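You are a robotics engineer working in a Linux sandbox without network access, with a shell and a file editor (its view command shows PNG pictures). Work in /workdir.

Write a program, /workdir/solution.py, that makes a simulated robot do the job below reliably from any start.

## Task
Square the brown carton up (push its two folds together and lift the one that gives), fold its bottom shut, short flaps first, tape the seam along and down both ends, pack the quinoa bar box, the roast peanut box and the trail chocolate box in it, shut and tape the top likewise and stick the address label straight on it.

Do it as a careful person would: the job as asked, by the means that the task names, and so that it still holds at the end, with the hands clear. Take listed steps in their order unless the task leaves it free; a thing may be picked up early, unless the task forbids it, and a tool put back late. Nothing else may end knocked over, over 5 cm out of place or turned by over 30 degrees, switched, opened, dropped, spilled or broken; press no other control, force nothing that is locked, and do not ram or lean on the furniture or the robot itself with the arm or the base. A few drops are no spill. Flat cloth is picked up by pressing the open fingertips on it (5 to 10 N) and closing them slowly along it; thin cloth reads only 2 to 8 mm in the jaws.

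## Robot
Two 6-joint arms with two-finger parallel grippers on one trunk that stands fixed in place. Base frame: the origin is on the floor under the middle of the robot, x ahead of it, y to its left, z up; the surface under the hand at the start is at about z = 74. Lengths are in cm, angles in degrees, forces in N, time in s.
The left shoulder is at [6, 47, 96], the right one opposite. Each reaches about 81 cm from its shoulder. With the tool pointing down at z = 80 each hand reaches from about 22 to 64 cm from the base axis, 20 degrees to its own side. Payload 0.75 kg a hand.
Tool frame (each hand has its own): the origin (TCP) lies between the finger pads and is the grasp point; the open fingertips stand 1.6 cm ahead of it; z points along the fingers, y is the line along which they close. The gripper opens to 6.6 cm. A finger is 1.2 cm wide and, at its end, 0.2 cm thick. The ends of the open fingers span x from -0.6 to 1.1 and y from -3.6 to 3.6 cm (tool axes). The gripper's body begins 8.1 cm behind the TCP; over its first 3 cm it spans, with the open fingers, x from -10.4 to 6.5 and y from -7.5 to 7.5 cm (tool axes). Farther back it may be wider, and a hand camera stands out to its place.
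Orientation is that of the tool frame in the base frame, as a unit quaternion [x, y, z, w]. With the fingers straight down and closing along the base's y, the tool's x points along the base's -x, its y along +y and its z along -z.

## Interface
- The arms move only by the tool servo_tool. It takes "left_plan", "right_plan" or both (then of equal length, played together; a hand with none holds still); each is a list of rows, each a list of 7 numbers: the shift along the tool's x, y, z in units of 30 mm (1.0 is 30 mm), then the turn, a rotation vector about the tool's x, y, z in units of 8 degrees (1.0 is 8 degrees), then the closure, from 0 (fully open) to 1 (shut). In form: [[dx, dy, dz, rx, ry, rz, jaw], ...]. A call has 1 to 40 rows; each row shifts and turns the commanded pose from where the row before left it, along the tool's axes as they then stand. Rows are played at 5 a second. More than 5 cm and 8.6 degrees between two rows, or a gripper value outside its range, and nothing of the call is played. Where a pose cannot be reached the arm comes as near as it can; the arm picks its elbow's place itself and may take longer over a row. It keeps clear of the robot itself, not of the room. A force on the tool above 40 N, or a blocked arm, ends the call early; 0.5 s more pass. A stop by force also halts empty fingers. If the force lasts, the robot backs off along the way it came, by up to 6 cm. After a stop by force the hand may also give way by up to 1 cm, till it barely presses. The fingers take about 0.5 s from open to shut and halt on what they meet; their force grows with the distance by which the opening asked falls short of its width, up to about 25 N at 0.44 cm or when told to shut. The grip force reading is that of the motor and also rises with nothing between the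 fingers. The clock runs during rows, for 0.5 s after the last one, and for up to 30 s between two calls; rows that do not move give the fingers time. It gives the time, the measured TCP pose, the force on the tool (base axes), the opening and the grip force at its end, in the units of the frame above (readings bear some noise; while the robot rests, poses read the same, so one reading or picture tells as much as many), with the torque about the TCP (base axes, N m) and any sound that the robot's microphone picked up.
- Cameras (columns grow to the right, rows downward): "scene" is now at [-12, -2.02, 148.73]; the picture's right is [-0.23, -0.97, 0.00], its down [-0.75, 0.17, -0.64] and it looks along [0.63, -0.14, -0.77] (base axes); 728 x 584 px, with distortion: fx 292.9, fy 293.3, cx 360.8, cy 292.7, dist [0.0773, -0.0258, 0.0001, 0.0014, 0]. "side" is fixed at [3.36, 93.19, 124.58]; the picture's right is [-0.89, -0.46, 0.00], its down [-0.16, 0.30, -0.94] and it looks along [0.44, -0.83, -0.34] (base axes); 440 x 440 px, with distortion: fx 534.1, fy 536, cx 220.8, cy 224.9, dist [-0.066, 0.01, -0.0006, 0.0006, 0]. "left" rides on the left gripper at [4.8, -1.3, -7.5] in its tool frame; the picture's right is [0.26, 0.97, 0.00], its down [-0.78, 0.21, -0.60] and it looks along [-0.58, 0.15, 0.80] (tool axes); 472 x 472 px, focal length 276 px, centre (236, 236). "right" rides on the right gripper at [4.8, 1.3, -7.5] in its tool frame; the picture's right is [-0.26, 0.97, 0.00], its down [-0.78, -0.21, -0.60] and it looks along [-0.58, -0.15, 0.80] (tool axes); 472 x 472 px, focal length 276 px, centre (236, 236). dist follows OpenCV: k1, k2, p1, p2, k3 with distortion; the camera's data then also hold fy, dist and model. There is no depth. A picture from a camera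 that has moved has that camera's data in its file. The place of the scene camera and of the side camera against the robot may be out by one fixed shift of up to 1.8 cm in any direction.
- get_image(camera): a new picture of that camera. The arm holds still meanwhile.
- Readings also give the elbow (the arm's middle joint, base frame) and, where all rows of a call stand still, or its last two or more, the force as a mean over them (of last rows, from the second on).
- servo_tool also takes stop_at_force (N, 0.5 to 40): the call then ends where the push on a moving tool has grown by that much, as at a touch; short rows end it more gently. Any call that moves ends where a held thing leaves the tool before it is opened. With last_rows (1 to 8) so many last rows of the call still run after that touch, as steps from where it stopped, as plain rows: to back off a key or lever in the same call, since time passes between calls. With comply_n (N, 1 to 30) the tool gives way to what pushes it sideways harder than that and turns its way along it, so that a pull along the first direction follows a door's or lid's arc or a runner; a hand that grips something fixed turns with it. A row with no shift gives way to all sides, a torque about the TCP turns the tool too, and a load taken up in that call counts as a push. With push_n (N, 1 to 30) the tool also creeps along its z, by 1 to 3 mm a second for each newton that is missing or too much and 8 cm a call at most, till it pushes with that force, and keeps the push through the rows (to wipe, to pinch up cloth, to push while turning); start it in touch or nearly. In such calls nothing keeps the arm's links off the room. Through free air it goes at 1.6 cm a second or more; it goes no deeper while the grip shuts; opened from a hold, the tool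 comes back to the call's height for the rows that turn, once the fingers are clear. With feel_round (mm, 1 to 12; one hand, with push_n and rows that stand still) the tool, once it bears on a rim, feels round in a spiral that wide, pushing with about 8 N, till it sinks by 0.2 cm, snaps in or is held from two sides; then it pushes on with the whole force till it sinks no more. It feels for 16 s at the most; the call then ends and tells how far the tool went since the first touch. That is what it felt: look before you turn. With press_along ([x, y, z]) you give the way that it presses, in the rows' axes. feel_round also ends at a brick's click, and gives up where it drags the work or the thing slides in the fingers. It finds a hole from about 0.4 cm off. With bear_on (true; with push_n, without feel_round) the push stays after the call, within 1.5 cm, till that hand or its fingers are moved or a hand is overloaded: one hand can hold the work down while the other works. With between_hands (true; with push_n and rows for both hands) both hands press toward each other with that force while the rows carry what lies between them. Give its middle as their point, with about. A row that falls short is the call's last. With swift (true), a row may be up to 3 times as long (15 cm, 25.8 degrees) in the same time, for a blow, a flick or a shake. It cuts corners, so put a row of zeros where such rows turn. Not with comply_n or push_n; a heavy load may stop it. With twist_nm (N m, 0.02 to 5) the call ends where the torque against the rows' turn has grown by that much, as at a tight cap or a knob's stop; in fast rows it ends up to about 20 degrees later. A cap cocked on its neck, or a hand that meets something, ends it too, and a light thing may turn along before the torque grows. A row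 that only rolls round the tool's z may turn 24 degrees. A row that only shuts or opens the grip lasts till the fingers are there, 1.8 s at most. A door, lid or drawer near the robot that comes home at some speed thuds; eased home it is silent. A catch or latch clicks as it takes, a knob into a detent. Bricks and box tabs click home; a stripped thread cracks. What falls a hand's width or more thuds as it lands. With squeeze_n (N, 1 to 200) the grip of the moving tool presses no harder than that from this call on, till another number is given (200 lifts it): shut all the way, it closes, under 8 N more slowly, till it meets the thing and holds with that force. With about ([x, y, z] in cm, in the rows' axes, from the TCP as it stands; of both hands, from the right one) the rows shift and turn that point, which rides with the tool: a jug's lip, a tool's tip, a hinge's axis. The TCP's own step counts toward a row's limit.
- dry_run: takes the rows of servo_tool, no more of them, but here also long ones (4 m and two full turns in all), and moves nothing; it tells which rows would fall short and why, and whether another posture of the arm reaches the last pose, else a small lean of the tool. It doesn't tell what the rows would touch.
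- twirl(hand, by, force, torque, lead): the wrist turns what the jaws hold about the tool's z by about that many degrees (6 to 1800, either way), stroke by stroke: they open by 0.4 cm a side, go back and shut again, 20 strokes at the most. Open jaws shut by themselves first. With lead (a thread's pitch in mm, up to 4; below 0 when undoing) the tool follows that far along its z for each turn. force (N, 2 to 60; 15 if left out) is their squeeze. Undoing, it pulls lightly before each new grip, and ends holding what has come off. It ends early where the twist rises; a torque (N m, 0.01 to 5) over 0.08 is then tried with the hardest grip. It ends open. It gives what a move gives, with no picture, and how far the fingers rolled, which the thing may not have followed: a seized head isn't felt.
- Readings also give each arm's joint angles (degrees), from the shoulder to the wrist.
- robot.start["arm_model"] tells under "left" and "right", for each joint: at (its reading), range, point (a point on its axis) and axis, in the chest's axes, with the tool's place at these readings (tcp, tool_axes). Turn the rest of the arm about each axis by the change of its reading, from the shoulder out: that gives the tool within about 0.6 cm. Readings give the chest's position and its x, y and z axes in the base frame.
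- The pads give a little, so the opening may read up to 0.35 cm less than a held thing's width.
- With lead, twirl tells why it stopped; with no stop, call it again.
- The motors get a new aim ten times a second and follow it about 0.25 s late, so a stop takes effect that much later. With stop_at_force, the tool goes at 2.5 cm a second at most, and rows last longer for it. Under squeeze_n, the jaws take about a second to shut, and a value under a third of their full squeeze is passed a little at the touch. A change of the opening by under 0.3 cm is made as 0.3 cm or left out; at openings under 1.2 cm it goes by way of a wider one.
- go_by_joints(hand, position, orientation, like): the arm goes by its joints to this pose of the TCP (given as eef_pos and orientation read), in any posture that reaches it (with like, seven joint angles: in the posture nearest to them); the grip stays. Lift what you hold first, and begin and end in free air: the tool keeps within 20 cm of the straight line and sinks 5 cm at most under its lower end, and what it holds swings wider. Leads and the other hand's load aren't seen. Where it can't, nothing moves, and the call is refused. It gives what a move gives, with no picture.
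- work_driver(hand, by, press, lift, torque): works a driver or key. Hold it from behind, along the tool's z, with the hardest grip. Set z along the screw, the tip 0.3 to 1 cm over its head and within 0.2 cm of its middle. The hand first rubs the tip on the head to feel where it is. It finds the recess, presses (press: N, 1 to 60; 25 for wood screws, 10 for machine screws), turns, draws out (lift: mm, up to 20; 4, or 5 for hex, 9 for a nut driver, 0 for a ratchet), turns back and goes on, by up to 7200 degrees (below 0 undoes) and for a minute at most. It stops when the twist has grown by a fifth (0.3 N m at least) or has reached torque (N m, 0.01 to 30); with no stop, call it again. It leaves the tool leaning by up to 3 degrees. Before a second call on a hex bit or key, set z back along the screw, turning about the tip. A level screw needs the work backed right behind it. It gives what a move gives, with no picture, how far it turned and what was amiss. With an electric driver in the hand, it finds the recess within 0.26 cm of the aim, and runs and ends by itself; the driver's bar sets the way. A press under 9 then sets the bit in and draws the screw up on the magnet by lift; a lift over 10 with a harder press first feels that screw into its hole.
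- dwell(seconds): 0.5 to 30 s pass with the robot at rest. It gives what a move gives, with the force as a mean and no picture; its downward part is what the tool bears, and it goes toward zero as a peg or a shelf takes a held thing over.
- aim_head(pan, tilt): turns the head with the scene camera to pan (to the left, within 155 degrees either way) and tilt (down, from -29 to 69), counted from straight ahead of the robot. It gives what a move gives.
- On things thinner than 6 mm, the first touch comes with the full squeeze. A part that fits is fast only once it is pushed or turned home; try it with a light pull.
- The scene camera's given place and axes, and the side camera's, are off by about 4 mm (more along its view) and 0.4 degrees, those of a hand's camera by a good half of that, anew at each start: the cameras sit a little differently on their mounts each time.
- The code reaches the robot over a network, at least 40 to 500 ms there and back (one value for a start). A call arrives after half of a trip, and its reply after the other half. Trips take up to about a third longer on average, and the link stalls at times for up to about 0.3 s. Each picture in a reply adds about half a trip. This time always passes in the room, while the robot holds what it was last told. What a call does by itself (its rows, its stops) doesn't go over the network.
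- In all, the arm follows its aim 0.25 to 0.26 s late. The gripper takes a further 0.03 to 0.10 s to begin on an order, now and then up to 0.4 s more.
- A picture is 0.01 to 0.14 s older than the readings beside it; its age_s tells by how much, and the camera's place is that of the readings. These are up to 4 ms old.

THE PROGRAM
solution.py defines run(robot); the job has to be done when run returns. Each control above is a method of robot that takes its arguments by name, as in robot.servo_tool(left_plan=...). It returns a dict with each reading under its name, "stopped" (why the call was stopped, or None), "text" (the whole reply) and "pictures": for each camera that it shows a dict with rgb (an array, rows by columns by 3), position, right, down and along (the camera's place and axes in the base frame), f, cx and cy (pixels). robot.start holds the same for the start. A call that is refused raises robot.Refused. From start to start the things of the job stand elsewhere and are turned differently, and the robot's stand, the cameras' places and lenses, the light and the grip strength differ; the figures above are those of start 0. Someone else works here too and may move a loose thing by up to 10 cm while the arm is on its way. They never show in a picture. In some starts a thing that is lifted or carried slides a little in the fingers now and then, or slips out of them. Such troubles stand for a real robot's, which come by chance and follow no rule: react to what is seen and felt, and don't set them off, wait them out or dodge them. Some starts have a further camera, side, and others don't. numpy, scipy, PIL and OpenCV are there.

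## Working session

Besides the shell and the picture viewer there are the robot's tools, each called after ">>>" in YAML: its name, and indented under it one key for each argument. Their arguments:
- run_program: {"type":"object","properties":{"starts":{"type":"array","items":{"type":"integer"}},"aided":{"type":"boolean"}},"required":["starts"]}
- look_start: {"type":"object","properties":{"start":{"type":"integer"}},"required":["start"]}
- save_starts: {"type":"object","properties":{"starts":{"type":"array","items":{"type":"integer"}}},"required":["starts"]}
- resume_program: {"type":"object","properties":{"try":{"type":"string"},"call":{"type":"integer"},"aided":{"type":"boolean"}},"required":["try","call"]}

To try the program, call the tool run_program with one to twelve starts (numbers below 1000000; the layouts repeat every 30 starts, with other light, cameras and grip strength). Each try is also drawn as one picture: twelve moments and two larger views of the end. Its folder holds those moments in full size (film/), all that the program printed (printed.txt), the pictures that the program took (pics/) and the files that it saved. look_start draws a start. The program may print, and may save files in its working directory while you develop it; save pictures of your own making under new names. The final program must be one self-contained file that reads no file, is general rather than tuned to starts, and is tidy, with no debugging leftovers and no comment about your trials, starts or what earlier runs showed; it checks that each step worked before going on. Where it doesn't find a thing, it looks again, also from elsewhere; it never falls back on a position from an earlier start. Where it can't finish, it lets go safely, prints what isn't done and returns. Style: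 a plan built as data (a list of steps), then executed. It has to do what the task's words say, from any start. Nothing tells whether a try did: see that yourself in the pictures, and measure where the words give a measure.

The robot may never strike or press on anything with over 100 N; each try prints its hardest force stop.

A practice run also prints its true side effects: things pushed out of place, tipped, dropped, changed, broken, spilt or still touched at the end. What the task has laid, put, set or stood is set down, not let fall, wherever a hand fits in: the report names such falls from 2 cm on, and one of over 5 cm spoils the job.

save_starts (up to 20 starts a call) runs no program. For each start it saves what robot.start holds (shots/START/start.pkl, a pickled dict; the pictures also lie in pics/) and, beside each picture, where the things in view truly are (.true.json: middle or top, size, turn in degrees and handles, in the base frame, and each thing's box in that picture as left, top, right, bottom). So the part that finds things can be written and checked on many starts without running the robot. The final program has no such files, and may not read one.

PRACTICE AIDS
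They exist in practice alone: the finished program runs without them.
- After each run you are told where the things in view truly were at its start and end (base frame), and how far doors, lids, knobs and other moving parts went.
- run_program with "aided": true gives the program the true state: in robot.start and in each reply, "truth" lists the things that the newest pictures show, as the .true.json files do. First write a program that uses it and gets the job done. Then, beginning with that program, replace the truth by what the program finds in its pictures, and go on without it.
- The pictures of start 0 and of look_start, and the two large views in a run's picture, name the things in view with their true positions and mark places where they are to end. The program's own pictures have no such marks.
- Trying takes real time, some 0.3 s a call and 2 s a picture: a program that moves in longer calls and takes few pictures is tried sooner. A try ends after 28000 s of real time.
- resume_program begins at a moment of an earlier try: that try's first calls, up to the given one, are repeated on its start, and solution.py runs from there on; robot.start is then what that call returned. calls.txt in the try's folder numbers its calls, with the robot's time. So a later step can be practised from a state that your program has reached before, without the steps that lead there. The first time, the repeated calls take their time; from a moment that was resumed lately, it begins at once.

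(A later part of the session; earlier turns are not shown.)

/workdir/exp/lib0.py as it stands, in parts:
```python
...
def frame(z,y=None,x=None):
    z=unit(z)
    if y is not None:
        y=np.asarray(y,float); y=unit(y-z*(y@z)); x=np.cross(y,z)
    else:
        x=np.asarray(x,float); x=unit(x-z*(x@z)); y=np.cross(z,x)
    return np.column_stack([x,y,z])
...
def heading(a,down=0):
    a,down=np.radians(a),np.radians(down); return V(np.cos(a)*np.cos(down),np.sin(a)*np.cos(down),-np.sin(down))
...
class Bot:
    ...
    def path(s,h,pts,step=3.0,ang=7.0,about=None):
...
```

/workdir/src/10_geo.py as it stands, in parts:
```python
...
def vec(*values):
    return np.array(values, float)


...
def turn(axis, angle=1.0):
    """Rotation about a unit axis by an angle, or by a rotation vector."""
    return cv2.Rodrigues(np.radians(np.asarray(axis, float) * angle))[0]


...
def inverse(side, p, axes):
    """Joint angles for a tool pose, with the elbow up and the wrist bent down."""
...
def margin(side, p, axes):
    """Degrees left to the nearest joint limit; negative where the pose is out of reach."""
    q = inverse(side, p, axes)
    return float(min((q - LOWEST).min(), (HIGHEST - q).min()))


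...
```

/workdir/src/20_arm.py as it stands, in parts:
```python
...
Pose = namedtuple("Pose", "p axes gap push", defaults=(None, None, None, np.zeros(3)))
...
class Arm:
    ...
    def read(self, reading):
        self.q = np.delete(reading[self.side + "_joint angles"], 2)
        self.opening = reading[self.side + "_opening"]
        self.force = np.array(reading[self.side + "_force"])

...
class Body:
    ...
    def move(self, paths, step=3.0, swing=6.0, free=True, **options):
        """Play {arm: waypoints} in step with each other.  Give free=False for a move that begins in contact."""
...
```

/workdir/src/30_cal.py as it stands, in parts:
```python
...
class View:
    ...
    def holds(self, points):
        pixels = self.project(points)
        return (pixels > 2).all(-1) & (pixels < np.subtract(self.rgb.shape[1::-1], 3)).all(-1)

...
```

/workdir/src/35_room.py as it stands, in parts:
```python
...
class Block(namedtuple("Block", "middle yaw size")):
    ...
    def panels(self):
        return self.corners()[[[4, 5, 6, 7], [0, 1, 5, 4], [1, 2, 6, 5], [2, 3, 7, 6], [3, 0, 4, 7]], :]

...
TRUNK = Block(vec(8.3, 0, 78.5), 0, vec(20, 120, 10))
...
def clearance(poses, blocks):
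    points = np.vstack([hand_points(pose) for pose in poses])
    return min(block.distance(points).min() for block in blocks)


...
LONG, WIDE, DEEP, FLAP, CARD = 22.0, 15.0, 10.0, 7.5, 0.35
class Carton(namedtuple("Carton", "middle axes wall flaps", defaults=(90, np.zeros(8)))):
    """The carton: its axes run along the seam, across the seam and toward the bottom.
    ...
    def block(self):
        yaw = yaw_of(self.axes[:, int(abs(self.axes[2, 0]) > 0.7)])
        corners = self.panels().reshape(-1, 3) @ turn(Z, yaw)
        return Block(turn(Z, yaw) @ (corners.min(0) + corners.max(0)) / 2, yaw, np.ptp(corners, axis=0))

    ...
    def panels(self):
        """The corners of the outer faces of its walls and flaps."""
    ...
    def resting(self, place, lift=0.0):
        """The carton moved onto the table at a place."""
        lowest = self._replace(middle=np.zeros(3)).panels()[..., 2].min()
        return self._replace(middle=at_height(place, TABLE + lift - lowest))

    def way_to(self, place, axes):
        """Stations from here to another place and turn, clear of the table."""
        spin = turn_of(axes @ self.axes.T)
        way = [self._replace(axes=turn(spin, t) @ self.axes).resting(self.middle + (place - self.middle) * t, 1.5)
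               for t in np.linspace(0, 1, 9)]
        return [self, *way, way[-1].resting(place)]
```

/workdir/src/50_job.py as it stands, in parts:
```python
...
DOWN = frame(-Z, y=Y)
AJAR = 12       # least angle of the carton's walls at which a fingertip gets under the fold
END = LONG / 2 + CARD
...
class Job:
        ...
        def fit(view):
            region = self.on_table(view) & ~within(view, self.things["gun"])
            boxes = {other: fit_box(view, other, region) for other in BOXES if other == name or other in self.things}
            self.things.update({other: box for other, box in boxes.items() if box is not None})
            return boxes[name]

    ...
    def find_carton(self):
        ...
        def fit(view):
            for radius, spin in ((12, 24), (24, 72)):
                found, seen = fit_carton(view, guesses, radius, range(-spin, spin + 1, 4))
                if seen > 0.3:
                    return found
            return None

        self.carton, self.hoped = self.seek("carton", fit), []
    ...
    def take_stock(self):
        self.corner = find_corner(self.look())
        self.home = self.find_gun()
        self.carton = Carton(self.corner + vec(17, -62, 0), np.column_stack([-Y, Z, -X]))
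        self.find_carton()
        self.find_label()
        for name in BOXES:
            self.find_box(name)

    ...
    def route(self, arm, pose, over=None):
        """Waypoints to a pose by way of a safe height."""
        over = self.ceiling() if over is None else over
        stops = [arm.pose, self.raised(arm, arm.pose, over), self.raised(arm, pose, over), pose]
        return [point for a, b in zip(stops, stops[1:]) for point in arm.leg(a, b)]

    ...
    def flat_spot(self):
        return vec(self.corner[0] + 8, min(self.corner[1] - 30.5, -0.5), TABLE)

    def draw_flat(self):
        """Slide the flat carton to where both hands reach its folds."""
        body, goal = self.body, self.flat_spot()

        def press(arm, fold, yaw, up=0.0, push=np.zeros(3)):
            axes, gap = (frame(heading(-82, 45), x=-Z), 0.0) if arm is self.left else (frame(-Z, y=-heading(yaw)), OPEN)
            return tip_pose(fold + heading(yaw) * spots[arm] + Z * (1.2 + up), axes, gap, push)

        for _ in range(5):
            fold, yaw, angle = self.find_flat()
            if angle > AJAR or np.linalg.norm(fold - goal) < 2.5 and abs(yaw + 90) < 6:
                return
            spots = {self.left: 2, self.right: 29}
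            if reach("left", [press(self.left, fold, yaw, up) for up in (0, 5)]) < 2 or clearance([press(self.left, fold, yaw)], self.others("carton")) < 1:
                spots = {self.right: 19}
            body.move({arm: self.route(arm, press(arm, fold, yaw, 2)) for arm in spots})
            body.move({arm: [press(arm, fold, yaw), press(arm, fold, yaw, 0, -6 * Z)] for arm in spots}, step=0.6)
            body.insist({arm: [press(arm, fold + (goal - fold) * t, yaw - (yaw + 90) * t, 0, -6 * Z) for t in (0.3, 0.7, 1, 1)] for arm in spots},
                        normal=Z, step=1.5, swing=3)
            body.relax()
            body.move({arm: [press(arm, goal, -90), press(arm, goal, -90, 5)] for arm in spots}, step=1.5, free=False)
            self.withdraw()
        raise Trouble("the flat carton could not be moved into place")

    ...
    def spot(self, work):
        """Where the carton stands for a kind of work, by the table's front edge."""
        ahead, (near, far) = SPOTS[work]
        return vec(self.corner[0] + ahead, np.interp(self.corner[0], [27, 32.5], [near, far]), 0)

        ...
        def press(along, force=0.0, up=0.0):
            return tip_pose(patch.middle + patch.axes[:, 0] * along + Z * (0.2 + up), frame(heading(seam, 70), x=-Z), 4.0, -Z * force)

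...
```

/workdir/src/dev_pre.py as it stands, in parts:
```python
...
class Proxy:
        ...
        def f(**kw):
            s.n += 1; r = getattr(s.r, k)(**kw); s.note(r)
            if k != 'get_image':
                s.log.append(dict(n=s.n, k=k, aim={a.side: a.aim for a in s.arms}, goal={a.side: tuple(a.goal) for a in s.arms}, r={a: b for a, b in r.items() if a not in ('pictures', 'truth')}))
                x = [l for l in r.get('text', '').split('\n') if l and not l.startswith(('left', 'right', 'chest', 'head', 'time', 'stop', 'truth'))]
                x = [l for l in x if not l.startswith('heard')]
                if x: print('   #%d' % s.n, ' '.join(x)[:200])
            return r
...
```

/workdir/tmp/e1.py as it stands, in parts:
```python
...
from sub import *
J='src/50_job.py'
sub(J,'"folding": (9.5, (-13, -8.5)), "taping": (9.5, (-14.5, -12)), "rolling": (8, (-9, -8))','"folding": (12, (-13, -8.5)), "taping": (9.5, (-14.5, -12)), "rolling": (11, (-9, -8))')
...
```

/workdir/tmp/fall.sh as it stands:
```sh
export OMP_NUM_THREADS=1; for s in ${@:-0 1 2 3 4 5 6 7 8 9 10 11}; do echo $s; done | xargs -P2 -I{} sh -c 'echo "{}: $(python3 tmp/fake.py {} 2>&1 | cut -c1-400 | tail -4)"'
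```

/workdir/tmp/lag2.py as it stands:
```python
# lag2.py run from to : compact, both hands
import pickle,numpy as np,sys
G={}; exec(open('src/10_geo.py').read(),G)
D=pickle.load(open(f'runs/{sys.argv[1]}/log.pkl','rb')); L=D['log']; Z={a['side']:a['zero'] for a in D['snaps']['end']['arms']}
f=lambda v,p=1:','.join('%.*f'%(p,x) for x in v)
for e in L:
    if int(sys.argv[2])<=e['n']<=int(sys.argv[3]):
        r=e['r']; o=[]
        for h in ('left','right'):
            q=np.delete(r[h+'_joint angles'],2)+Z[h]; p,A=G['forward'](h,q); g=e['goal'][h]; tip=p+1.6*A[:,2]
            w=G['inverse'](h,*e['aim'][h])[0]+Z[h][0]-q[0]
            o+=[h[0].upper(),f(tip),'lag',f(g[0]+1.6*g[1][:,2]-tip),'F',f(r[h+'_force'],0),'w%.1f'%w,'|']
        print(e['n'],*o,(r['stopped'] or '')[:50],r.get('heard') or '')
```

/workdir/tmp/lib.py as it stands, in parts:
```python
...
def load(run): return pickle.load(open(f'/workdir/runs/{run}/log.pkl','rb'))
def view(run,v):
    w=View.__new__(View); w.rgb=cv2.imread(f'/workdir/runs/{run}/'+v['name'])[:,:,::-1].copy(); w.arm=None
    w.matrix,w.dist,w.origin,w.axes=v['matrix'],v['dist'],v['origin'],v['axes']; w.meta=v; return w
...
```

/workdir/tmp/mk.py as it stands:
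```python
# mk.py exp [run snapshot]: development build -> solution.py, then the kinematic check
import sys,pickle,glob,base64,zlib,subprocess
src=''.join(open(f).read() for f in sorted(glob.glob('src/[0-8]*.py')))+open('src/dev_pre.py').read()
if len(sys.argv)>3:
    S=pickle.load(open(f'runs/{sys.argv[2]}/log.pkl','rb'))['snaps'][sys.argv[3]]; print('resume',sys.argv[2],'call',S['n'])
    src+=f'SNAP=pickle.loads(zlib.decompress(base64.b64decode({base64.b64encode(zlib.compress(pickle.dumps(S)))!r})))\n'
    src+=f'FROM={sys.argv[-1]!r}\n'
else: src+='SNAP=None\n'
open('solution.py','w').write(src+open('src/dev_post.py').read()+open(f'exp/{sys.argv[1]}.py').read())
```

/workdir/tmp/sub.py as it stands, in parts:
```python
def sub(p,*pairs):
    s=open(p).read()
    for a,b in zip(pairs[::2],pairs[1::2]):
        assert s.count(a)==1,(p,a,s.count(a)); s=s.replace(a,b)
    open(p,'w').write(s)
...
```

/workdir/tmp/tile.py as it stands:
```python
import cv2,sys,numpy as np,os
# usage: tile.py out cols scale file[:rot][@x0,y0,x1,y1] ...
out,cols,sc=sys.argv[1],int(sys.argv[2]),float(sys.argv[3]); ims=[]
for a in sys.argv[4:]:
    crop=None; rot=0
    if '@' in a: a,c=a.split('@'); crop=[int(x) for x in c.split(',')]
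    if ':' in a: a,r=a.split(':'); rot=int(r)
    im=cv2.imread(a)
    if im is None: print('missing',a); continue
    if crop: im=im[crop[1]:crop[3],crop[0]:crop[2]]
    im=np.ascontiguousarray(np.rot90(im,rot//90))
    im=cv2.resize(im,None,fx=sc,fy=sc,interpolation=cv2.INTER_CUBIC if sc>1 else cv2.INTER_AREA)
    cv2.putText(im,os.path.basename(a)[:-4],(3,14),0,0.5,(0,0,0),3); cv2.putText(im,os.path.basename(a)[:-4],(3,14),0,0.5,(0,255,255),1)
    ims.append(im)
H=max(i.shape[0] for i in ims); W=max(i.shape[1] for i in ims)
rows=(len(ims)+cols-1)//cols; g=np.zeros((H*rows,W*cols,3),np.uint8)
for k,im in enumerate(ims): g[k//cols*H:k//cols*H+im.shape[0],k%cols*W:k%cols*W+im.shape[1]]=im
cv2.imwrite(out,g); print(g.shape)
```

```bash
cd /workdir && cat tmp/lib.py | head -20; cat > tmp/su2.py <<'E'
import glob; exec(''.join(open(f).read() for f in sorted(glob.glob('src/[0-8]*.py'))))
np.set_printoptions(precision=1,suppress=True,linewidth=170)
for x0,y0 in ((27,25.5),(32.5,35.5),(32.5,25.5),(27,35.5)):
    class J: corner=vec(x0,y0,74)
    fs=Job.flat_spot(J)
    carton=Carton(None,np.column_stack([-Y,Z,-X])).resting(fs-11*Y)
    stations=[place._replace(axes=turn(Z, np.interp(k, [3, 9], [0, -96])) @ place.axes) for k, place in enumerate(carton.way_to(Job.spot(J,"packing"), turn(Z, -90)))]
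    grip = Pose(heading(carton.wall) * WIDE / 2 + vec(0, CARD / 2, DEEP / 2 + FLAP - 2.2), frame(-Z, x=X) @ turn(Y, -18), 0.0)
    print(x0,y0)
    for s in stations[3:]:
        p=s.holds(grip); c=s.panels().reshape(-1,3); low=c[c[:,2]<83]
        print('  ',p.p,inverse('right',*p[:2]),'m %.0f'%margin('right',*p[:2]),'cl %.1f'%clearance([p],[TRUNK]),'xmax %.1f ymax %.1f'%(low[:,0].max()-x0,low[:,1].max()-y0))
E
python3 tmp/su2.py | head -19
```

```text
import pickle,glob,sys,os,numpy as np,cv2
np.set_printoptions(precision=1,suppress=True,linewidth=200)
exec(''.join(open(f).read() for f in sorted(glob.glob('/workdir/src/[0-8]*.py'))))
def load(run): return pickle.load(open(f'/workdir/runs/{run}/log.pkl','rb'))
def view(run,v):
    w=View.__new__(View); w.rgb=cv2.imread(f'/workdir/runs/{run}/'+v['name'])[:,:,::-1].copy(); w.arm=None
    w.matrix,w.dist,w.origin,w.axes=v['matrix'],v['dist'],v['origin'],v['axes']; w.meta=v; return w
def named(run,name): return view(run,next(v for v in load(run)['views'] if v['name'].startswith(name)))
import json
STARTS=sorted(int(s) for s in os.listdir('/workdir/shots'))
def shot(s,cam='scene'):
    r=pickle.load(open(f'/workdir/shots/{s}/start.pkl','rb')); T={t['name']:t for f in glob.glob(f'/workdir/shots/{s}/pics/*.true.json') for t in json.load(open(f))['things']}
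    return View(r['pictures'][cam]),T
def blk(t): return Block(vec(*t['centre']),t['yaw'],vec(*t['size']))
def sheet(ims,cols,out='/workdir/tmp/t.png'):
    ims=list(ims); ims+=[0*ims[0]]*(-len(ims)%cols); cv2.imwrite(out,np.vstack([np.hstack(ims[k:k+cols]) for k in range(0,len(ims),cols)])[:,:,::-1])
def crop(w,p,hw,hh,s,pts=(),text=''):
    c=w.project(p).round(); M=np.array([[s,0,-(c[0]-hw)*s],[0,s,-(c[1]-hh)*s]],float); im=cv2.warpAffine(w.rgb,M,(int(2*hw*s),int(2*hh*s)),flags=cv2.INTER_CUBIC)
    for q in (w.project(pts) if len(pts) else ()): cv2.circle(im,tuple((M@np.r_[q,1]).round().astype(int).tolist()),1,(0,255,255),-1)
    cv2.putText(im,str(text),(2,12),0,0.45,(0,0,0),3); cv2.putText(im,str(text),(2,12),0,0.45,(255,255,0),1); return im
27 25.5
   [ 28.3 -12.8  98.6] [ 80.4   0.5 131.6 -92.3  54.6  44.5] m 40 cl 10.9 xmax 16.6 ymax -26.9
   [ 30.7  -9.9 101.1] [ 77.6   6.9 109.7 -66.2  62.1  27.2] m 54 cl 15.3 xmax 17.0 ymax -25.7
   [ 33.2  -8.5 102.6] [ 72.8  14.4  90.2 -49.7  73.   21.6] m 48 cl 19.2 xmax 16.8 ymax -24.4
   [ 35.1  -8.4 103.1] [ 67.6  20.3  75.8 -38.   82.3  24.8] m 39 cl 22.4 xmax 16.7 ymax -23.1
   [ 36.   -9.1 102.5] [ 63.   22.3  70.5 -28.5  86.   35.1] m 35 cl 23.8 xmax 22.9 ymax -22.0
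   [ 35.5 -10.1 100.9] [ 60.   19.8  75.4 -21.1  81.9  50.7] m 39 cl 23.0 xmax 20.4 ymax -21.6
   [ 33.7 -10.6  98.3] [ 59.8  14.9  86.9 -17.3  71.4  70.4] m 50 cl 19.9 xmax 19.6 ymax -19.6
   [ 33.7 -10.6  96.8] [ 59.8  15.6  88.9 -17.6  68.9  71.2] m 51 cl 19.0 xmax 19.6 ymax -19.5
32.5 35.5
   [33.8 -8.4 98.6] [ 72.5   9.2 119.7 -95.2  48.4  40.9] m 40 cl 12.4 xmax 16.6 ymax -32.5
   [ 36.2  -5.6 101.1] [ 71.5  16.5  95.9 -65.3  58.8  20.2] m 51 cl 16.8 xmax 17.0 ymax -31.4
   [ 38.7  -4.3 102.6] [ 68.   25.8  72.5 -48.3  73.5  13.6] m 41 cl 21.0 xmax 16.8 ymax -30.1
   [ 40.6  -4.2 103.1] [ 63.7  34.6  52.4 -37.3  87.1  16.2] m 28 cl 24.6 xmax 16.7 ymax -28.9
   [ 41.5  -5.  102.5] [ 59.7  38.8  42.8 -28.4  94.3  26.9] m 19 cl 26.2 xmax 22.9 ymax -27.9
   [ 41.   -6.  100.9] [ 57.   34.9  50.6 -20.6  89.9  44.4] m 27 cl 25.6 xmax 20.4 ymax -27.5
   [39.2 -6.6 98.3] [ 56.6  27.7  67.  -16.3  77.3  65.1] m 39 cl 23.1 xmax 19.6 ymax -25.6
   [39.2 -6.6 96.8] [ 56.6  28.1  69.3 -16.5  74.7  65.9] m 39 cl 21.9 xmax 19.6 ymax -25.5
32.5 25.5
```

>>> run_program:
  starts: [5]
  aided: true

```text
start 5: the program ran to its end; ended at 294 s after 130 calls; force stops 0; side effects: none; picture: runs/079_start5/film.png
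truly, at the start (base frame, cm): brown carton middle [47.0, -28.6, 74.2], turned -92.0 degrees; quinoa bar box middle [37.6, -9.6, 75.9], turned 20.0 degrees; brown carton inside top [42.5, -28.5, 81.8], turned -92.0 degrees; roast peanut box middle [38.0, 3.4, 76.0], turned 20.0 degrees; trail chocolate box middle [46.8, -5.0, 75.5], turned -90.0 degrees; address label middle [56.0, -6.2, 81.5], turned -85.0 degrees; brown carton back bottom flap middle [37.6, -43.3, 75.1], turned to 0.0 degrees (shut 90.0, open 0.0); brown carton back wall middle [46.5, -43.6, 75.1], turned to 178.0 degrees (shut 90.0, open 0.0); brown carton back top flap middle [55.3, -43.9, 75.1], turned to 0.0 degrees (shut 90.0, open 0.0); brown carton front bottom flap middle [38.1, -28.3, 74.2], turned to 0.0 degrees (shut 90.0, open 0.0); brown carton left bottom flap middle [38.6, -24.8, 74.8], turned to 0.0 degrees (shut 90.0, open 0.0); brown carton left wall middle [47.1, -25.1, 74.8], turned to 2.0 degrees (shut 90.0, open 0.0); brown carton front top flap middle [55.9, -28.9, 74.2], turned to 0.0 degrees (shut 90.0, open 0.0); brown carton left top flap middle [55.6, -25.4, 74.8], turned to 0.0 degrees (shut 90.0, open 0.0); red tape gun middle [56.2, -69.1, 76.9], turned -6.0 degrees
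truly, at the end (base frame, cm): brown carton middle [24.0, -32.9, 1.1], turned -62.0 degrees; quinoa bar box middle [41.5, 18.0, 75.9], turned -89.0 degrees; roast peanut box middle [31.9, 18.2, 76.0], turned -89.0 degrees; trail chocolate box middle [51.1, 18.6, 75.5], turned -89.0 degrees; address label middle [56.0, -6.2, 81.5], turned -85.0 degrees; red tape gun middle [56.2, -69.1, 76.9], turned -6.0 degrees
truly, parts that move: brown carton back bottom flap turns from 90 (shut) to 0 (open) degrees: 0 at the start, 0 to 0 on the way, 0 at the end; brown carton back wall turns from 90 (shut) to 0 (open) degrees: 178 at the start, 178 to 178 on the way, 178 at the end; brown carton back top flap turns from 90 (shut) to 0 (open) degrees: 0 at the start, 0 to 1.1 on the way, 1.1 at the end; brown carton front bottom flap turns from 90 (shut) to 0 (open) degrees: 0 at the start, 0 to 0 on the way, 0 at the end; brown carton left bottom flap turns from 90 (shut) to 0 (open) degrees: 0 at the start, 0 to 0 on the way, 0 at the end; brown carton left wall turns from 90 (shut) to 0 (open) degrees: 2 at the start, 2 to 2 on the way, 2 at the end; brown carton front top flap turns from 90 (shut) to 0 (open) degrees: 0 at the start, 0 to 0 on the way, 0 at the end; brown carton left top flap turns from 90 (shut) to 0 (open) degrees: 0 at the start, -0.6 to 0 on the way, -0.6 at the end
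#103 5 square_up TROUBLE the right arm cannot reach that far
#110 5 square_up TROUBLE the right arm cannot reach that far
#117 5 square_up TROUBLE the right arm cannot reach that far
#124 5 square_up TROUBLE the right arm cannot reach that far
GAVE UP square the carton up the right arm cannot reach that far
end at call 130 5 square_up
```

```bash
cd /workdir; R=$(ls -d runs/* | tail -1); echo $R; cat > tmp/brief.sh <<'E'
# brief.sh RUN: notes without repeated carton sightings
awk '{k=$2=="carton"?"c":"o"; if (k=="c" && p=="c" && substr($1,2)-n<2) {n=substr($1,2); next} if ($2!="--") {p=k; n=substr($1,2)} print}' runs/$1/notes.txt | grep -v "carton.*90. 90. 90. 90" | sed -e 's/  */ /g' | cut -c1-${2:-150}
E
sh tmp/brief.sh $(basename $R)
```

```text
runs/079_start5
#0 -- 0 line up the cameras with the arms
#27 cal (4021, 4578)
#28 -- 1 find the things
#31 carton [ 46.9 -37.1 74.5] yaw -93 wall 1 q 0.50 [] T [47.0, -28.6, 74.2] -92.0 0
#35 -- 2 move the roast peanut box out of the way
#47 -- 3 move the quinoa bar box out of the way
#65 -- 4 move the trail chocolate box out of the way
#84 -- 5 square the carton up
#85 carton [ 46.9 -37.1 74.5] yaw -93 wall 1 q 0.51 [] T [47.0, -28.6, 74.2] -92.0 0
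#94 carton [ 55. -32.2 74.5] yaw -105 wall 1 q 0.32 [] T [39.7, -19.8, 74.2] -105.0 0
#103 carton [ 64.2 -32.9 74.6] yaw -96 wall 2 q 0.27 [] T [24.0, -32.9, 1.1] -62.0 180
#103 TROUBLE the right arm cannot reach that far [('steps', 't = carry_out(job, actions)'), ('carry_out', 'action(job, *arguments)'), ('draw_flat', 'b
#110 carton [ 74.3 -32.2 74.6] yaw -95 wall 2 q 0.32 [] T [24.0, -32.9, 1.1] -62.0 180
#110 TROUBLE the right arm cannot reach that far [('steps', 't = carry_out(job, actions)'), ('carry_out', 'action(job, *arguments)'), ('draw_flat', 'b
#117 carton [ 74.6 -32.2 74.5] yaw -94 wall 1 q 0.34 [] T [24.0, -32.9, 1.1] -62.0 180
#117 TROUBLE the right arm cannot reach that far [('steps', 't = carry_out(job, actions)'), ('carry_out', 'action(job, *arguments)'), ('draw_flat', 'b
#124 carton [ 74.2 -32.1 74.6] yaw -96 wall 2 q 0.33 [] T [24.0, -32.9, 1.1] -62.0 180
#124 TROUBLE the right arm cannot reach that far [('steps', 't = carry_out(job, actions)'), ('carry_out', 'action(job, *arguments)'), ('draw_flat', 'b
```

```bash
cd /workdir && R=runs/079_start5; c=280,220,620,440; python3 tmp/tile.py tmp/a.png 2 2.3 $R/085s.png@$c $R/094s.png@$c $R/103s.png@$c runs/076_start1/094s.png@$c; python3 tmp/lag2.py 079_start5 86 93
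```

```text
(1012, 1564, 3)
86 L 30.1,43.9,102.6 lag -0.1,0.1,-0.2 F 3,-1,1 w-0.5 | R 46.7,-37.8,77.7 lag 0.2,0.3,-0.5 F 1,-0,2 w0.3 |  
87 L 30.1,43.9,102.6 lag -0.1,0.1,-0.2 F 3,-1,1 w-0.5 | R 47.1,-37.6,75.2 lag -0.2,0.1,0.0 F -0,-2,18 w0.3 |  
88 L 30.1,43.9,102.6 lag -0.1,0.1,-0.2 F 3,-0,1 w-0.5 | R 44.2,-34.3,75.2 lag -0.6,0.6,-0.0 F 6,-2,6 w1.0 |  
89 L 30.1,43.9,102.6 lag -0.1,0.1,-0.2 F 2,-1,2 w-0.5 | R 39.5,-29.1,75.3 lag -0.2,0.5,-0.1 F 4,-2,6 w1.6 |  
90 L 30.1,43.9,102.6 lag -0.1,0.1,-0.2 F 3,-1,0 w-0.5 | R 36.2,-25.0,75.3 lag -0.2,0.2,-0.1 F 4,-3,11 w1.7 |  
91 L 30.1,43.9,102.6 lag -0.1,0.1,-0.2 F 3,-0,1 w-0.5 | R 36.2,-24.9,75.3 lag -0.2,0.2,-0.1 F 5,-4,11 w1.9 |  
92 L 30.1,43.9,102.6 lag -0.1,0.1,-0.2 F 3,-1,1 w-0.5 | R 36.3,-24.7,80.0 lag -0.3,-0.0,0.2 F -0,-0,-2 w0.3 |  
93 L 30.1,43.9,102.6 lag -0.1,0.1,-0.2 F 3,-1,0 w-0.5 | R 30.3,-61.9,102.6 lag -0.3,-0.1,-0.2 F -3,2,-2 w-0.7 |  
```

View /workdir/tmp/a.png

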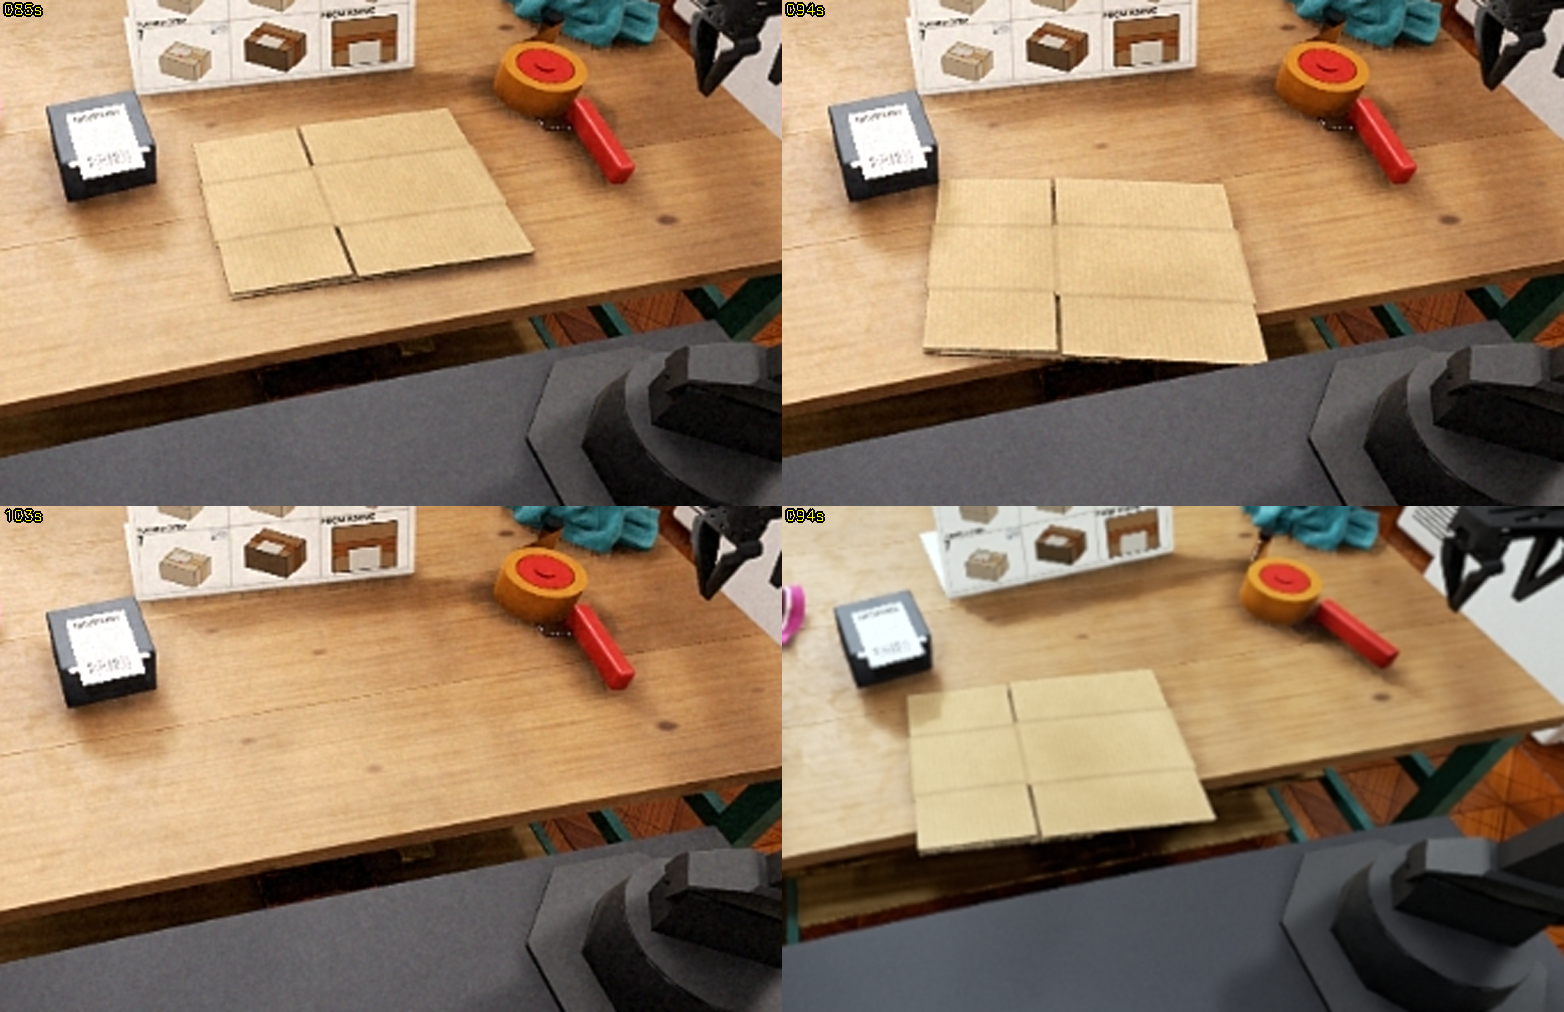

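```bash
cd /workdir && cat > tmp/e2.py <<'E'
import sys; sys.path.insert(0,'tmp')
from sub import *
J='src/50_job.py'
sub(J,'''            for radius, spin in ((12, 24), (24, 72)):
                found, seen = fit_carton(view, guesses, radius, range(-spin, spin + 1, 4))
                if seen > 0.3:
                    return found
            return None
''','''            fits = []
            for radius, spin, enough in ((4, 12, 0.42), (12, 24, 0.42), (24, 72, 0.34)):
                found, seen = fit_carton(view, guesses, radius, range(-spin, spin + 1, 4))
                fits.append((found, seen * (-2 < found.middle[0] - self.corner[0] < 30)))
                found, seen = max(fits, key=lambda fit: fit[1])
                if seen > enough:
                    return found
            return None
''')
sub(J,'''            body.move({arm: self.route(arm, press(arm, fold, yaw, 2)) for arm in spots})
''','''            self.hoped = [Carton(goal - Y * (LONG + WIDE) / 2, LYING)]
            body.move({arm: self.route(arm, press(arm, fold, yaw, 2)) for arm in spots})
''')
sub(J,'Carton(self.corner + vec(17, -62, 0), np.column_stack([-Y, Z, -X]))','Carton(self.corner + vec(17, -62, 0), LYING)')
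sub(J,'AJAR = 12 ','LYING = np.column_stack([-Y, Z, -X])\nAJAR = 12 ')
E
python3 tmp/e2.py; grep -n "def \|Job\." tmp/fake.py | head -40; cat > tmp/refit.py <<'E'
# refit.py RUN [names]: replay find_carton on saved views
exec(open('tmp/lib.py').read()); import time
run=sys.argv[1]; D=load(run)
def un(v): return globals()[v[0]](*map(un,v[1:])) if isinstance(v,tuple) and v and isinstance(v[0],str) and v[0][0].isupper() else {k:un(x) for k,x in v.items()} if isinstance(v,dict) else [un(x) for x in v] if isinstance(v,list) else v
_f=fit_carton
def fit_carton(*a):
    t=time.time(); r=_f(*a); print('   r',a[2],r[0].middle,'yaw %.0f wall %.0f q %.2f  %.1fs'%(r[0].block().yaw,r[0].wall,r[1],time.time()-t)); return r
for v in D['views']:
    if v['name'][:3] in sys.argv[2:]:
        j=Job.__new__(Job); j.__dict__.update(un(v['world'])); w=view(run,v); j.seek=lambda n,f: f(w) or 1/0
        print(v['name'],v['truth'].get('brown carton',{}).get('centre'))
        try: print('  ->',j.find_carton().middle)
        except ZeroDivisionError: print('  -> none')
E
python3 tmp/refit.py 079_start5 031 094 103 110; python3 tmp/refit.py 076_start1 568 660
```

```text
7:    def __init__(s,r):
11:    def servo_tool(s,**k):
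25:    def get_image(s,camera): return dict(pictures={camera:dict(rgb=np.zeros((8,8,3),np.uint8),f=1,cx=1,cy=1,position=[0,0,0],right=[1,0,0],down=[0,1,0],along=[0,0,1])})
26:    def dwell(s,**k): return dict(s.r)
35:def _blk(t): return Block(vec(*t['centre']), t['yaw'], vec(*t['size']))
42:def fit_carton(v, gs, *a):
52:def moved(r, s, pose): n = min(BOXES, key=lambda n: np.linalg.norm(W[n].middle - LAST[0].p)); W[n] = Block(at_height(pose.p, W[n].middle[2]), -90, W[n].size)
55:def row(a, pose):
031s.png [47.0, -28.6, 74.2]
   r 4 [ 46.9 -37.1  74.5] yaw -93 wall 1 q 0.50  0.8s
  -> [ 46.9 -37.1  74.5]
094s.png [39.7, -19.8, 74.2]
   r 4 [ 47.5 -37.5  81.8] yaw -105 wall 94 q 0.22  0.7s
   r 12 [ 55.  -32.2  74.5] yaw -105 wall 1 q 0.32  1.5s
   r 24 [ 38.1 -27.6  74.5] yaw -106 wall 1 q 0.49  9.7s
  -> [ 38.1 -27.6  74.5]
103s.png [24.0, -32.9, 1.1]
   r 4 [ 56.5 -32.3  74.6] yaw -94 wall 2 q 0.22  0.7s
   r 12 [ 64.2 -32.9  74.6] yaw -96 wall 2 q 0.27  1.4s
   r 24 [ 74.5 -32.3  74.5] yaw -95 wall 1 q 0.33  9.2s
  -> none
110s.png [24.0, -32.9, 1.1]
   r 4 [ 74.3 -32.2  74.6] yaw -95 wall 2 q 0.32  0.7s
   r 12 [ 74.3 -32.2  74.6] yaw -95 wall 2 q 0.32  1.4s
   r 24 [ 74.3 -32.2  74.6] yaw -95 wall 2 q 0.32  9.8s
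  -> none
568s.png [37.4, -7.0, 79.2]
   r 4 [38.5  0.6 79.3] yaw 166 wall 90 q 0.41  1.8s
   r 12 [38.5  0.6 79.3] yaw 166 wall 90 q 0.41  2.0s
   r 24 [38.5  0.6 79.3] yaw 166 wall 90 q 0.41  4.6s
  -> [38.5  0.6 79.3]
660s.png [38.0, -5.1, 79.2]
   r 4 [39.1  2.8 79.3] yaw 166 wall 90 q 0.40  1.8s
   r 12 [39.1  2.8 79.3] yaw 166 wall 90 q 0.40  2.0s
   r 24 [39.1  2.8 79.3] yaw 166 wall 90 q 0.40  3.6s
  -> [39.1  2.8 79.3]
```

```bash
cd /workdir && python3 - <<'E'
import sys; sys.path.insert(0,'tmp')
from sub import *
sub('src/50_job.py','((4, 12, 0.42), (12, 24, 0.42), (24, 72, 0.34))','((12, 24, 0.42), (24, 72, 0.34))','self.corner[0] < 30','self.corner[0] < 33')
E
python3 tmp/mk.py diag && sh tmp/fall.sh 5 6
```

```text
5: end at call 543 26 stick_label 
6: end at call 543 26 stick_label 
```

>>> run_program:
  starts: [6]
  aided: true

```text
start 6: the program ran to its end; ended at 410 s after 153 calls; force stops 4, the hardest at 42 N; side effects: none; picture: runs/080_start6/film.png
truly, at the start (base frame, cm): quinoa bar box middle [37.7, -6.4, 75.9], turned 12.0 degrees; brown carton inside top [38.8, -23.6, 81.8], turned -100.0 degrees; roast peanut box middle [38.4, 2.3, 76.0], turned 4.0 degrees; trail chocolate box middle [48.2, -4.1, 75.5], turned -84.0 degrees; address label middle [59.4, -0.7, 81.5], turned -120.0 degrees; brown carton back bottom flap middle [31.7, -37.5, 75.1], turned to 0.0 degrees (shut 90.0, open 0.0); brown carton right bottom flap middle [31.5, -41.1, 74.4], turned to -0.0 degrees (shut 90.0, open 0.0); brown carton back wall middle [40.5, -39.1, 75.1], turned to 178.0 degrees (shut 90.0, open 0.0); brown carton front bottom flap middle [34.4, -22.8, 74.2], turned to 0.0 degrees (shut 90.0, open 0.0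); brown carton left bottom flap middle [35.4, -19.4, 74.8], turned to 0.0 degrees (shut 90.0, open 0.0); brown carton left wall middle [43.8, -20.9, 74.8], turned to 2.0 degrees (shut 90.0, open 0.0); brown carton back top flap middle [49.2, -40.7, 75.1], turned to 0.0 degrees (shut 90.0, open 0.0); brown carton front top flap middle [51.9, -26.0, 74.2], turned to 0.0 degrees (shut 90.0, open 0.0); brown carton left top flap middle [52.2, -22.4, 74.8], turned to 0.0 degrees (shut 90.0, open 0.0); label feeder middle [61.7, -2.0, 77.7], turned -120.0 degrees
truly, at the end (base frame, cm): brown carton middle [35.6, -15.8, 74.2], turned -91.0 degrees; quinoa bar box middle [41.8, 17.6, 75.9], turned -89.0 degrees; brown carton inside top [31.2, -15.7, 81.8], turned -91.0 degrees; roast peanut box middle [31.9, 17.8, 76.0], turned -89.0 degrees; trail chocolate box middle [51.0, 19.6, 75.5], turned -89.0 degrees; address label middle [59.4, -0.7, 81.5], turned -120.0 degrees; red tape gun middle [53.6, -67.4, 76.9], turned 11.0 degrees; brown carton right wall middle [35.3, -34.3, 74.4], turned to 2.0 degrees (shut 90.0, open 0.0); brown carton right bottom flap middle [26.8, -34.2, 74.4], turned to -0.0 degrees (shut 90.0, open 0.0); brown carton right top flap middle [43.8, -34.5, 74.4], turned to -0.0 degrees (shut 90.0, open 0.0); brown carton back wall middle [35.4, -30.8, 75.1], turned to 178.0 degrees (shut 90.0, open 0.0); brown carton back bottom flap middle [26.5, -30.7, 75.1], turned to 0.0 degrees (shut 90.0, open 0.0); brown carton back top flap middle [44.3, -31.0, 75.1], turned to 0.0 degrees (shut 90.0, open 0.0)
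truly, parts that move: brown carton back bottom flap turns from 90 (shut) to 0 (open) degrees: 0 at the start, 0 to 0 on the way, 0 at the end; brown carton right bottom flap turns from 90 (shut) to 0 (open) degrees: -0 at the start, -0 to -0 on the way, -0 at the end; brown carton back wall turns from 90 (shut) to 0 (open) degrees: 178 at the start, 178 to 178 on the way, 178 at the end; brown carton front bottom flap turns from 90 (shut) to 0 (open) degrees: 0 at the start, 0 to 0 on the way, 0 at the end; brown carton left bottom flap turns from 90 (shut) to 0 (open) degrees: 0 at the start, 0 to 0 on the way, 0 at the end; brown carton left wall turns from 90 (shut) to 0 (open) degrees: 2 at the start, 2 to 2 on the way, 2 at the end; brown carton back top flap turns from 90 (shut) to 0 (open) degrees: 0 at the start, 0 to 0 on the way, 0 at the end; brown carton front top flap turns from 90 (shut) to 0 (open) degrees: 0 at the start, 0 to 0 on the way, 0 at the end
#42 2 set_aside TROUBLE the move was stopped: stopped in row 4 (left hand): the held thing left the tool; the commanded pose is now the measured one
#117 5 square_up TROUBLE the move was stopped: stopped in row 11 (left hand): the force on the tool passed its limit at 40 N (the readings are from after the stop); the comman
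#127 5 square_up TROUBLE the move was stopped: stopped in row 11 (left hand): the force on the tool passed its limit at 42 N (the readings are from after the stop); the comman
#137 5 square_up TROUBLE the move was stopped: stopped in row 11 (left hand): the force on the tool passed its limit at 40 N (the readings are from after the stop); the comman
#147 5 square_up TROUBLE the move was stopped: stopped in row 10 (left hand): the force on the tool passed its limit at 40 N (the readings are from after the stop); the comman
GAVE UP square the carton up the move was stopped: stopped in row 10 (left hand): the force on the tool passed its limit at 40 N (the readings are from after the stop); the commanded pose is now the measured one
end at call 153 5 square_up
```

```bash
cd /workdir; R=$(ls -d runs/* | tail -1); echo $R; sh tmp/brief.sh $(basename $R)
```

```text
runs/080_start6
#0 -- 0 line up the cameras with the arms
#27 cal (2663, 3363)
#28 -- 1 find the things
#31 carton [ 41.8 -32.7 74.5] yaw -102 wall 1 q 0.50 [] 
#35 -- 2 move the roast peanut box out of the way
#42 TROUBLE the move was stopped: stopped in row 4 (left hand): the held thing left the tool; the commanded pose is now the measured one [('set_aside'
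#67 -- 3 move the quinoa bar box out of the way
#85 -- 4 move the trail chocolate box out of the way
#104 -- 5 square the carton up
#105 carton [ 41.9 -32.7 74.5] yaw -102 wall 1 q 0.49 [] T [43.2, -24.4, 74.2] -100.0 0
#114 carton [ 35.4 -24. 74.5] yaw -92 wall 1 q 0.50 [] T [35.6, -15.8, 74.2] -91.0 0
#117 TROUBLE the move was stopped: stopped in row 11 (left hand): the force on the tool passed its limit at 40 N (the readings are from after the stop
#124 carton [ 35.4 -24. 74.5] yaw -92 wall 1 q 0.50 [] T [35.6, -15.8, 74.2] -91.0 0
#127 TROUBLE the move was stopped: stopped in row 11 (left hand): the force on the tool passed its limit at 42 N (the readings are from after the stop
#134 carton [ 35.4 -24. 74.5] yaw -92 wall 1 q 0.50 [] T [35.6, -15.8, 74.2] -91.0 0
#137 TROUBLE the move was stopped: stopped in row 11 (left hand): the force on the tool passed its limit at 40 N (the readings are from after the stop
#144 carton [ 35.4 -24. 74.5] yaw -92 wall 1 q 0.50 [] T [35.6, -15.8, 74.2] -91.0 0
#147 TROUBLE the move was stopped: stopped in row 10 (left hand): the force on the tool passed its limit at 40 N (the readings are from after the stop
```

```bash
cd /workdir && python3 tmp/lag2.py 080_start6 106 127; python3 tmp/lag2.py 076_start1 96 101; python3 tmp/jm.py 080_start6 116 117 left;  python3 tmp/jm.py 076_start1 96 97 left; R=runs/080_start6; c=240,230,480,410; python3 tmp/tile.py tmp/a.png 2 3.2 $R/118strouble.png@$c $R/043strouble.png@200,230,440,410; cat src/30_cal.py | sed -n 40,100p
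```

```text
106 L 29.9,43.9,102.7 lag 0.1,0.1,-0.3 F 4,0,1 w-0.2 | R 41.5,-33.4,77.4 lag 0.2,0.2,-0.2 F 0,0,1 w0.1 |  
107 L 29.9,43.9,102.7 lag 0.1,0.1,-0.3 F 3,-0,1 w-0.2 | R 41.8,-33.1,75.3 lag -0.1,-0.1,-0.1 F -3,-1,21 w0.0 |  
108 L 29.9,43.9,102.7 lag 0.1,0.1,-0.3 F 4,-0,1 w-0.2 | R 40.5,-30.9,75.3 lag -0.5,0.2,-0.1 F 5,0,9 w0.6 |  
109 L 29.9,43.9,102.7 lag 0.1,0.1,-0.3 F 4,0,1 w-0.2 | R 37.7,-27.1,75.3 lag -0.2,-0.1,-0.1 F 3,-1,7 w0.5 |  
110 L 29.9,43.9,102.7 lag 0.1,0.1,-0.3 F 2,0,0 w-0.2 | R 35.7,-24.4,75.3 lag 0.1,-0.1,-0.1 F 0,-2,8 w0.5 |  
111 L 29.9,43.9,102.7 lag 0.1,0.1,-0.3 F 4,0,1 w-0.2 | R 35.6,-24.4,75.3 lag 0.1,-0.1,-0.1 F 0,-1,6 w0.3 |  
112 L 29.9,43.9,102.7 lag 0.1,0.1,-0.3 F 3,-1,1 w-0.2 | R 35.8,-24.3,80.0 lag -0.0,-0.2,0.2 F -1,0,-2 w0.0 |  
113 L 29.9,43.9,102.7 lag 0.1,0.1,-0.3 F 3,-0,1 w-0.2 | R 30.4,-62.0,102.4 lag -0.4,-0.0,-0.0 F -2,3,-3 w-0.9 |  
116 L 35.9,-3.3,76.1 lag 0.3,0.1,0.1 F -3,2,3 w-0.1 | R 34.4,-45.1,76.6 lag 0.1,0.1,-0.0 F -3,1,2 w0.2 |  
117 L 36.6,-4.0,74.5 lag -0.6,-1.5,-0.3 F 0,-1,-0 w3.5 | R 34.5,-43.6,74.7 lag 0.1,0.8,-0.2 F -1,1,2 w3.5 | stopped in row 11 (left hand): the force on the to 
119 L 36.6,-4.0,74.5 lag 0.0,0.0,0.0 F -0,-1,-0 w0.1 | R 34.5,-43.6,74.7 lag 0.0,0.0,0.0 F -2,2,2 w0.1 |  
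120 L 36.1,-1.0,76.1 lag 0.6,-0.8,1.5 F 3,-3,-3 w0.1 | R 34.5,-43.7,74.7 lag 0.1,0.1,0.0 F -3,2,1 w0.2 |  
121 L 30.0,44.0,102.9 lag 0.0,0.0,-0.5 F -0,-0,-2 w0.0 | R 34.5,-43.7,74.7 lag 0.1,0.1,0.0 F -3,0,1 w0.2 |  
122 L 30.0,44.0,102.9 lag 0.0,0.0,-0.5 F 1,0,-2 w0.0 | R 34.9,-46.2,77.7 lag -0.5,0.4,0.2 F -1,1,-3 w0.1 |  
123 L 30.0,44.0,102.9 lag 0.0,0.0,-0.5 F 1,-0,-3 w0.0 | R 29.9,-62.2,102.7 lag 0.1,0.2,-0.3 F -0,-0,-1 w0.4 |  
126 L 36.4,-3.3,75.9 lag -0.3,0.2,0.3 F -2,3,2 w0.2 | R 34.3,-44.5,76.4 lag 0.3,-0.4,0.1 F -3,0,3 w-0.3 |  
127 L 36.8,-4.2,74.5 lag -0.7,-1.1,-0.3 F 2,-2,-1 w3.4 | R 34.8,-44.0,74.7 lag -0.2,1.3,-0.2 F -2,2,2 w4.2 | stopped in row 11 (left hand): the force on the to 
96 L 41.7,-2.4,76.3 lag -0.3,0.0,-0.1 F -3,3,2 w0.2 | R 38.1,-44.0,76.4 lag -0.1,-0.0,0.1 F -2,1,2 w0.0 |  
97 L 41.1,-4.7,74.4 lag 0.1,0.1,-0.2 F 0,7,-0 w2.2 | R 38.1,-41.6,74.8 lag 0.1,-0.3,-0.2 F -0,-7,0 w1.7 |  
98 L 41.1,-5.0,74.6 lag 0.1,0.4,-0.4 F 1,17,-0 w5.4 | R 38.2,-40.4,80.4 lag 0.1,-0.2,-0.3 F 0,-16,2 w4.3 |  
99 L 40.9,-4.8,74.2 lag 0.3,0.2,-0.0 F -0,4,8 w1.3 | R 39.0,-34.7,87.1 lag -0.2,-0.2,-0.3 F -0,-4,-1 w1.0 |  
101 L 40.9,-4.8,74.2 lag 0.3,0.2,-0.0 F -0,3,8 w1.3 | R 39.1,-34.4,87.2 lag -0.3,-0.4,-0.5 F 2,-4,0 w0.7 |  
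zero [ 2.2  0.1 -0.2 -3.8 -3.9 -8.1]
116 read [46.6 45.4 90.3 79.2 34.6 -8.7] aim [46.5 44.8 89.4 79.2 34.1 -8.8] goal [ 48.7  45.4  90.1  75.   30.3 -16.6] m 22
117 read [46.7 48.6 87.5 80.3 33.6 -9.5] aim [50.2 48.6 83.6 78.8 33.1 -6.3] goal [ 50.5  50.3  84.4  74.5  29.3 -14.6] m 17
zero [-0.1  0.1 -0.3 -0.   2.  -2. ]
96 read [43.  50.6 78.6 63.8 36.1 -7.7] aim [43.2 50.  78.2 64.5 35.9 -8.3] goal [ 43.   50.6  78.7  64.1  38.1 -10.2] m 16
97 read [45.2 55.2 73.4 63.6 35.2 -5.8] aim [47.4 53.9 72.4 64.1 35.  -5.7] goal [44.9 55.4 73.1 63.5 37.1 -7.9] m 12
(576, 1536, 3)
    def sights(self, pixels):
        """Unit rays through pixels, in the camera's axes."""
        flat = cv2.undistortPoints(np.asarray(pixels, float).reshape(-1, 1, 2), self.matrix, self.dist)[:, 0]
        return unit(np.c_[flat, np.ones(len(flat))])

    def on_plane(self, pixels, z):
        rays = self.sights(pixels) @ self.axes.T
        return self.origin + rays * (z - self.origin[2]) / rays[:, 2:]


def match_views(views):
    """Pairs of rays from two views that see the same spot: view numbers and rays in camera axes."""
    sift, matcher, found, pairs = cv2.SIFT_create(2000, contrastThreshold=0.015), cv2.BFMatcher(), [], []
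    for view in views:
        spots, looks = sift.detectAndCompute(cv2.cvtColor(view.rgb, cv2.COLOR_RGB2GRAY), None)
        found.append((view.sights([np.subtract(spot.pt, 0.25) for spot in spots]), looks))
    for i, j in zip(*np.triu_indices(len(views), 1)):
        best = matcher.knnMatch(found[i][1], found[j][1], k=2)
        good = np.array([(m.queryIdx, m.trainIdx) for m, n in best if m.distance < 0.75 * n.distance], int)
        if len(good) < 12:
            continue
        a, b = found[i][0][good[:, 0]], found[j][0][good[:, 1]]
        plane = unit(np.cross(views[j].origin - views[i].origin, a @ views[i].axes.T))
        keep = (abs((plane * (b @ views[j].axes.T)).sum(1)) < 0.16) & (np.linalg.norm(a - b, axis=1) > 0.02)
        a, b = a[keep], b[keep]
        if len(a) < 12:
            continue
        keep = cv2.findEssentialMat(a[:, :2] / a[:, 2:], b[:, :2] / b[:, 2:], np.eye(3), cv2.RANSAC, 0.999, 0.004)[1]
        if keep is not None and keep.sum() >= 10:
            keep = np.flatnonzero(keep)
            keep = keep[::len(keep) // 100 + 1]
            pairs.append(np.c_[np.tile([i, j], (len(keep), 1)), a[keep], b[keep]])
    if not pairs:
        raise Trouble("the cameras see nothing in common")
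    pairs = np.vstack(pairs)
    return pairs[:, 0].astype(int), pairs[:, 1].astype(int), pairs[:, 2:5], pairs[:, 5:]


def solve_errors(views):
    """Joint zeros and camera mounts that make all views agree: rows for left, right and the scene camera."""
    first, second, a, b = match_views(views)
    joints, mount = [0.6, 0.6, 0.6, 2.0, 2.0, 2.0], [0.2, 0.2, 0.35, 0.2, 0.2, 0.2]
    spread = np.array([mount + joints, mount + joints, [1.2, 1.2, 1.2, 0.4, 0.4, 0.4] + [1e-6] * 6])

    def misses(x):
        errors = x.reshape(3, 12) * spread
        for view in views:
            row = errors[2 if view.arm is None else int(view.arm.side == "right")]
            view.correct(row[:6], row[6:])
        origins, axes = np.array([v.origin for v in views]), np.array([v.axes for v in views])
        base = unit(origins[second] - origins[first])
        u, v = np.einsum("kij,kj->ki", axes[first], a), np.einsum("kij,kj->ki", axes[second], b)
        nu, nv = np.cross(base, u), np.cross(base, v)
        return 280 * (nu * v).sum(1) / np.sqrt((nu * nu).sum(1) + (nv * nv).sum(1) + 1e-4)

    x = np.zeros(36)
    for scale in (20, 6, 2, 0.8, 0.5):
        weight = 0.6 / (1 + (misses(x) / scale) ** 2)
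        x = least_squares(lambda y: np.r_[misses(y) * weight, y], x, max_nfev=4).x
    return x.reshape(3, 12) * spread, int((abs(misses(x)) < 0.7).sum()), len(a)
```

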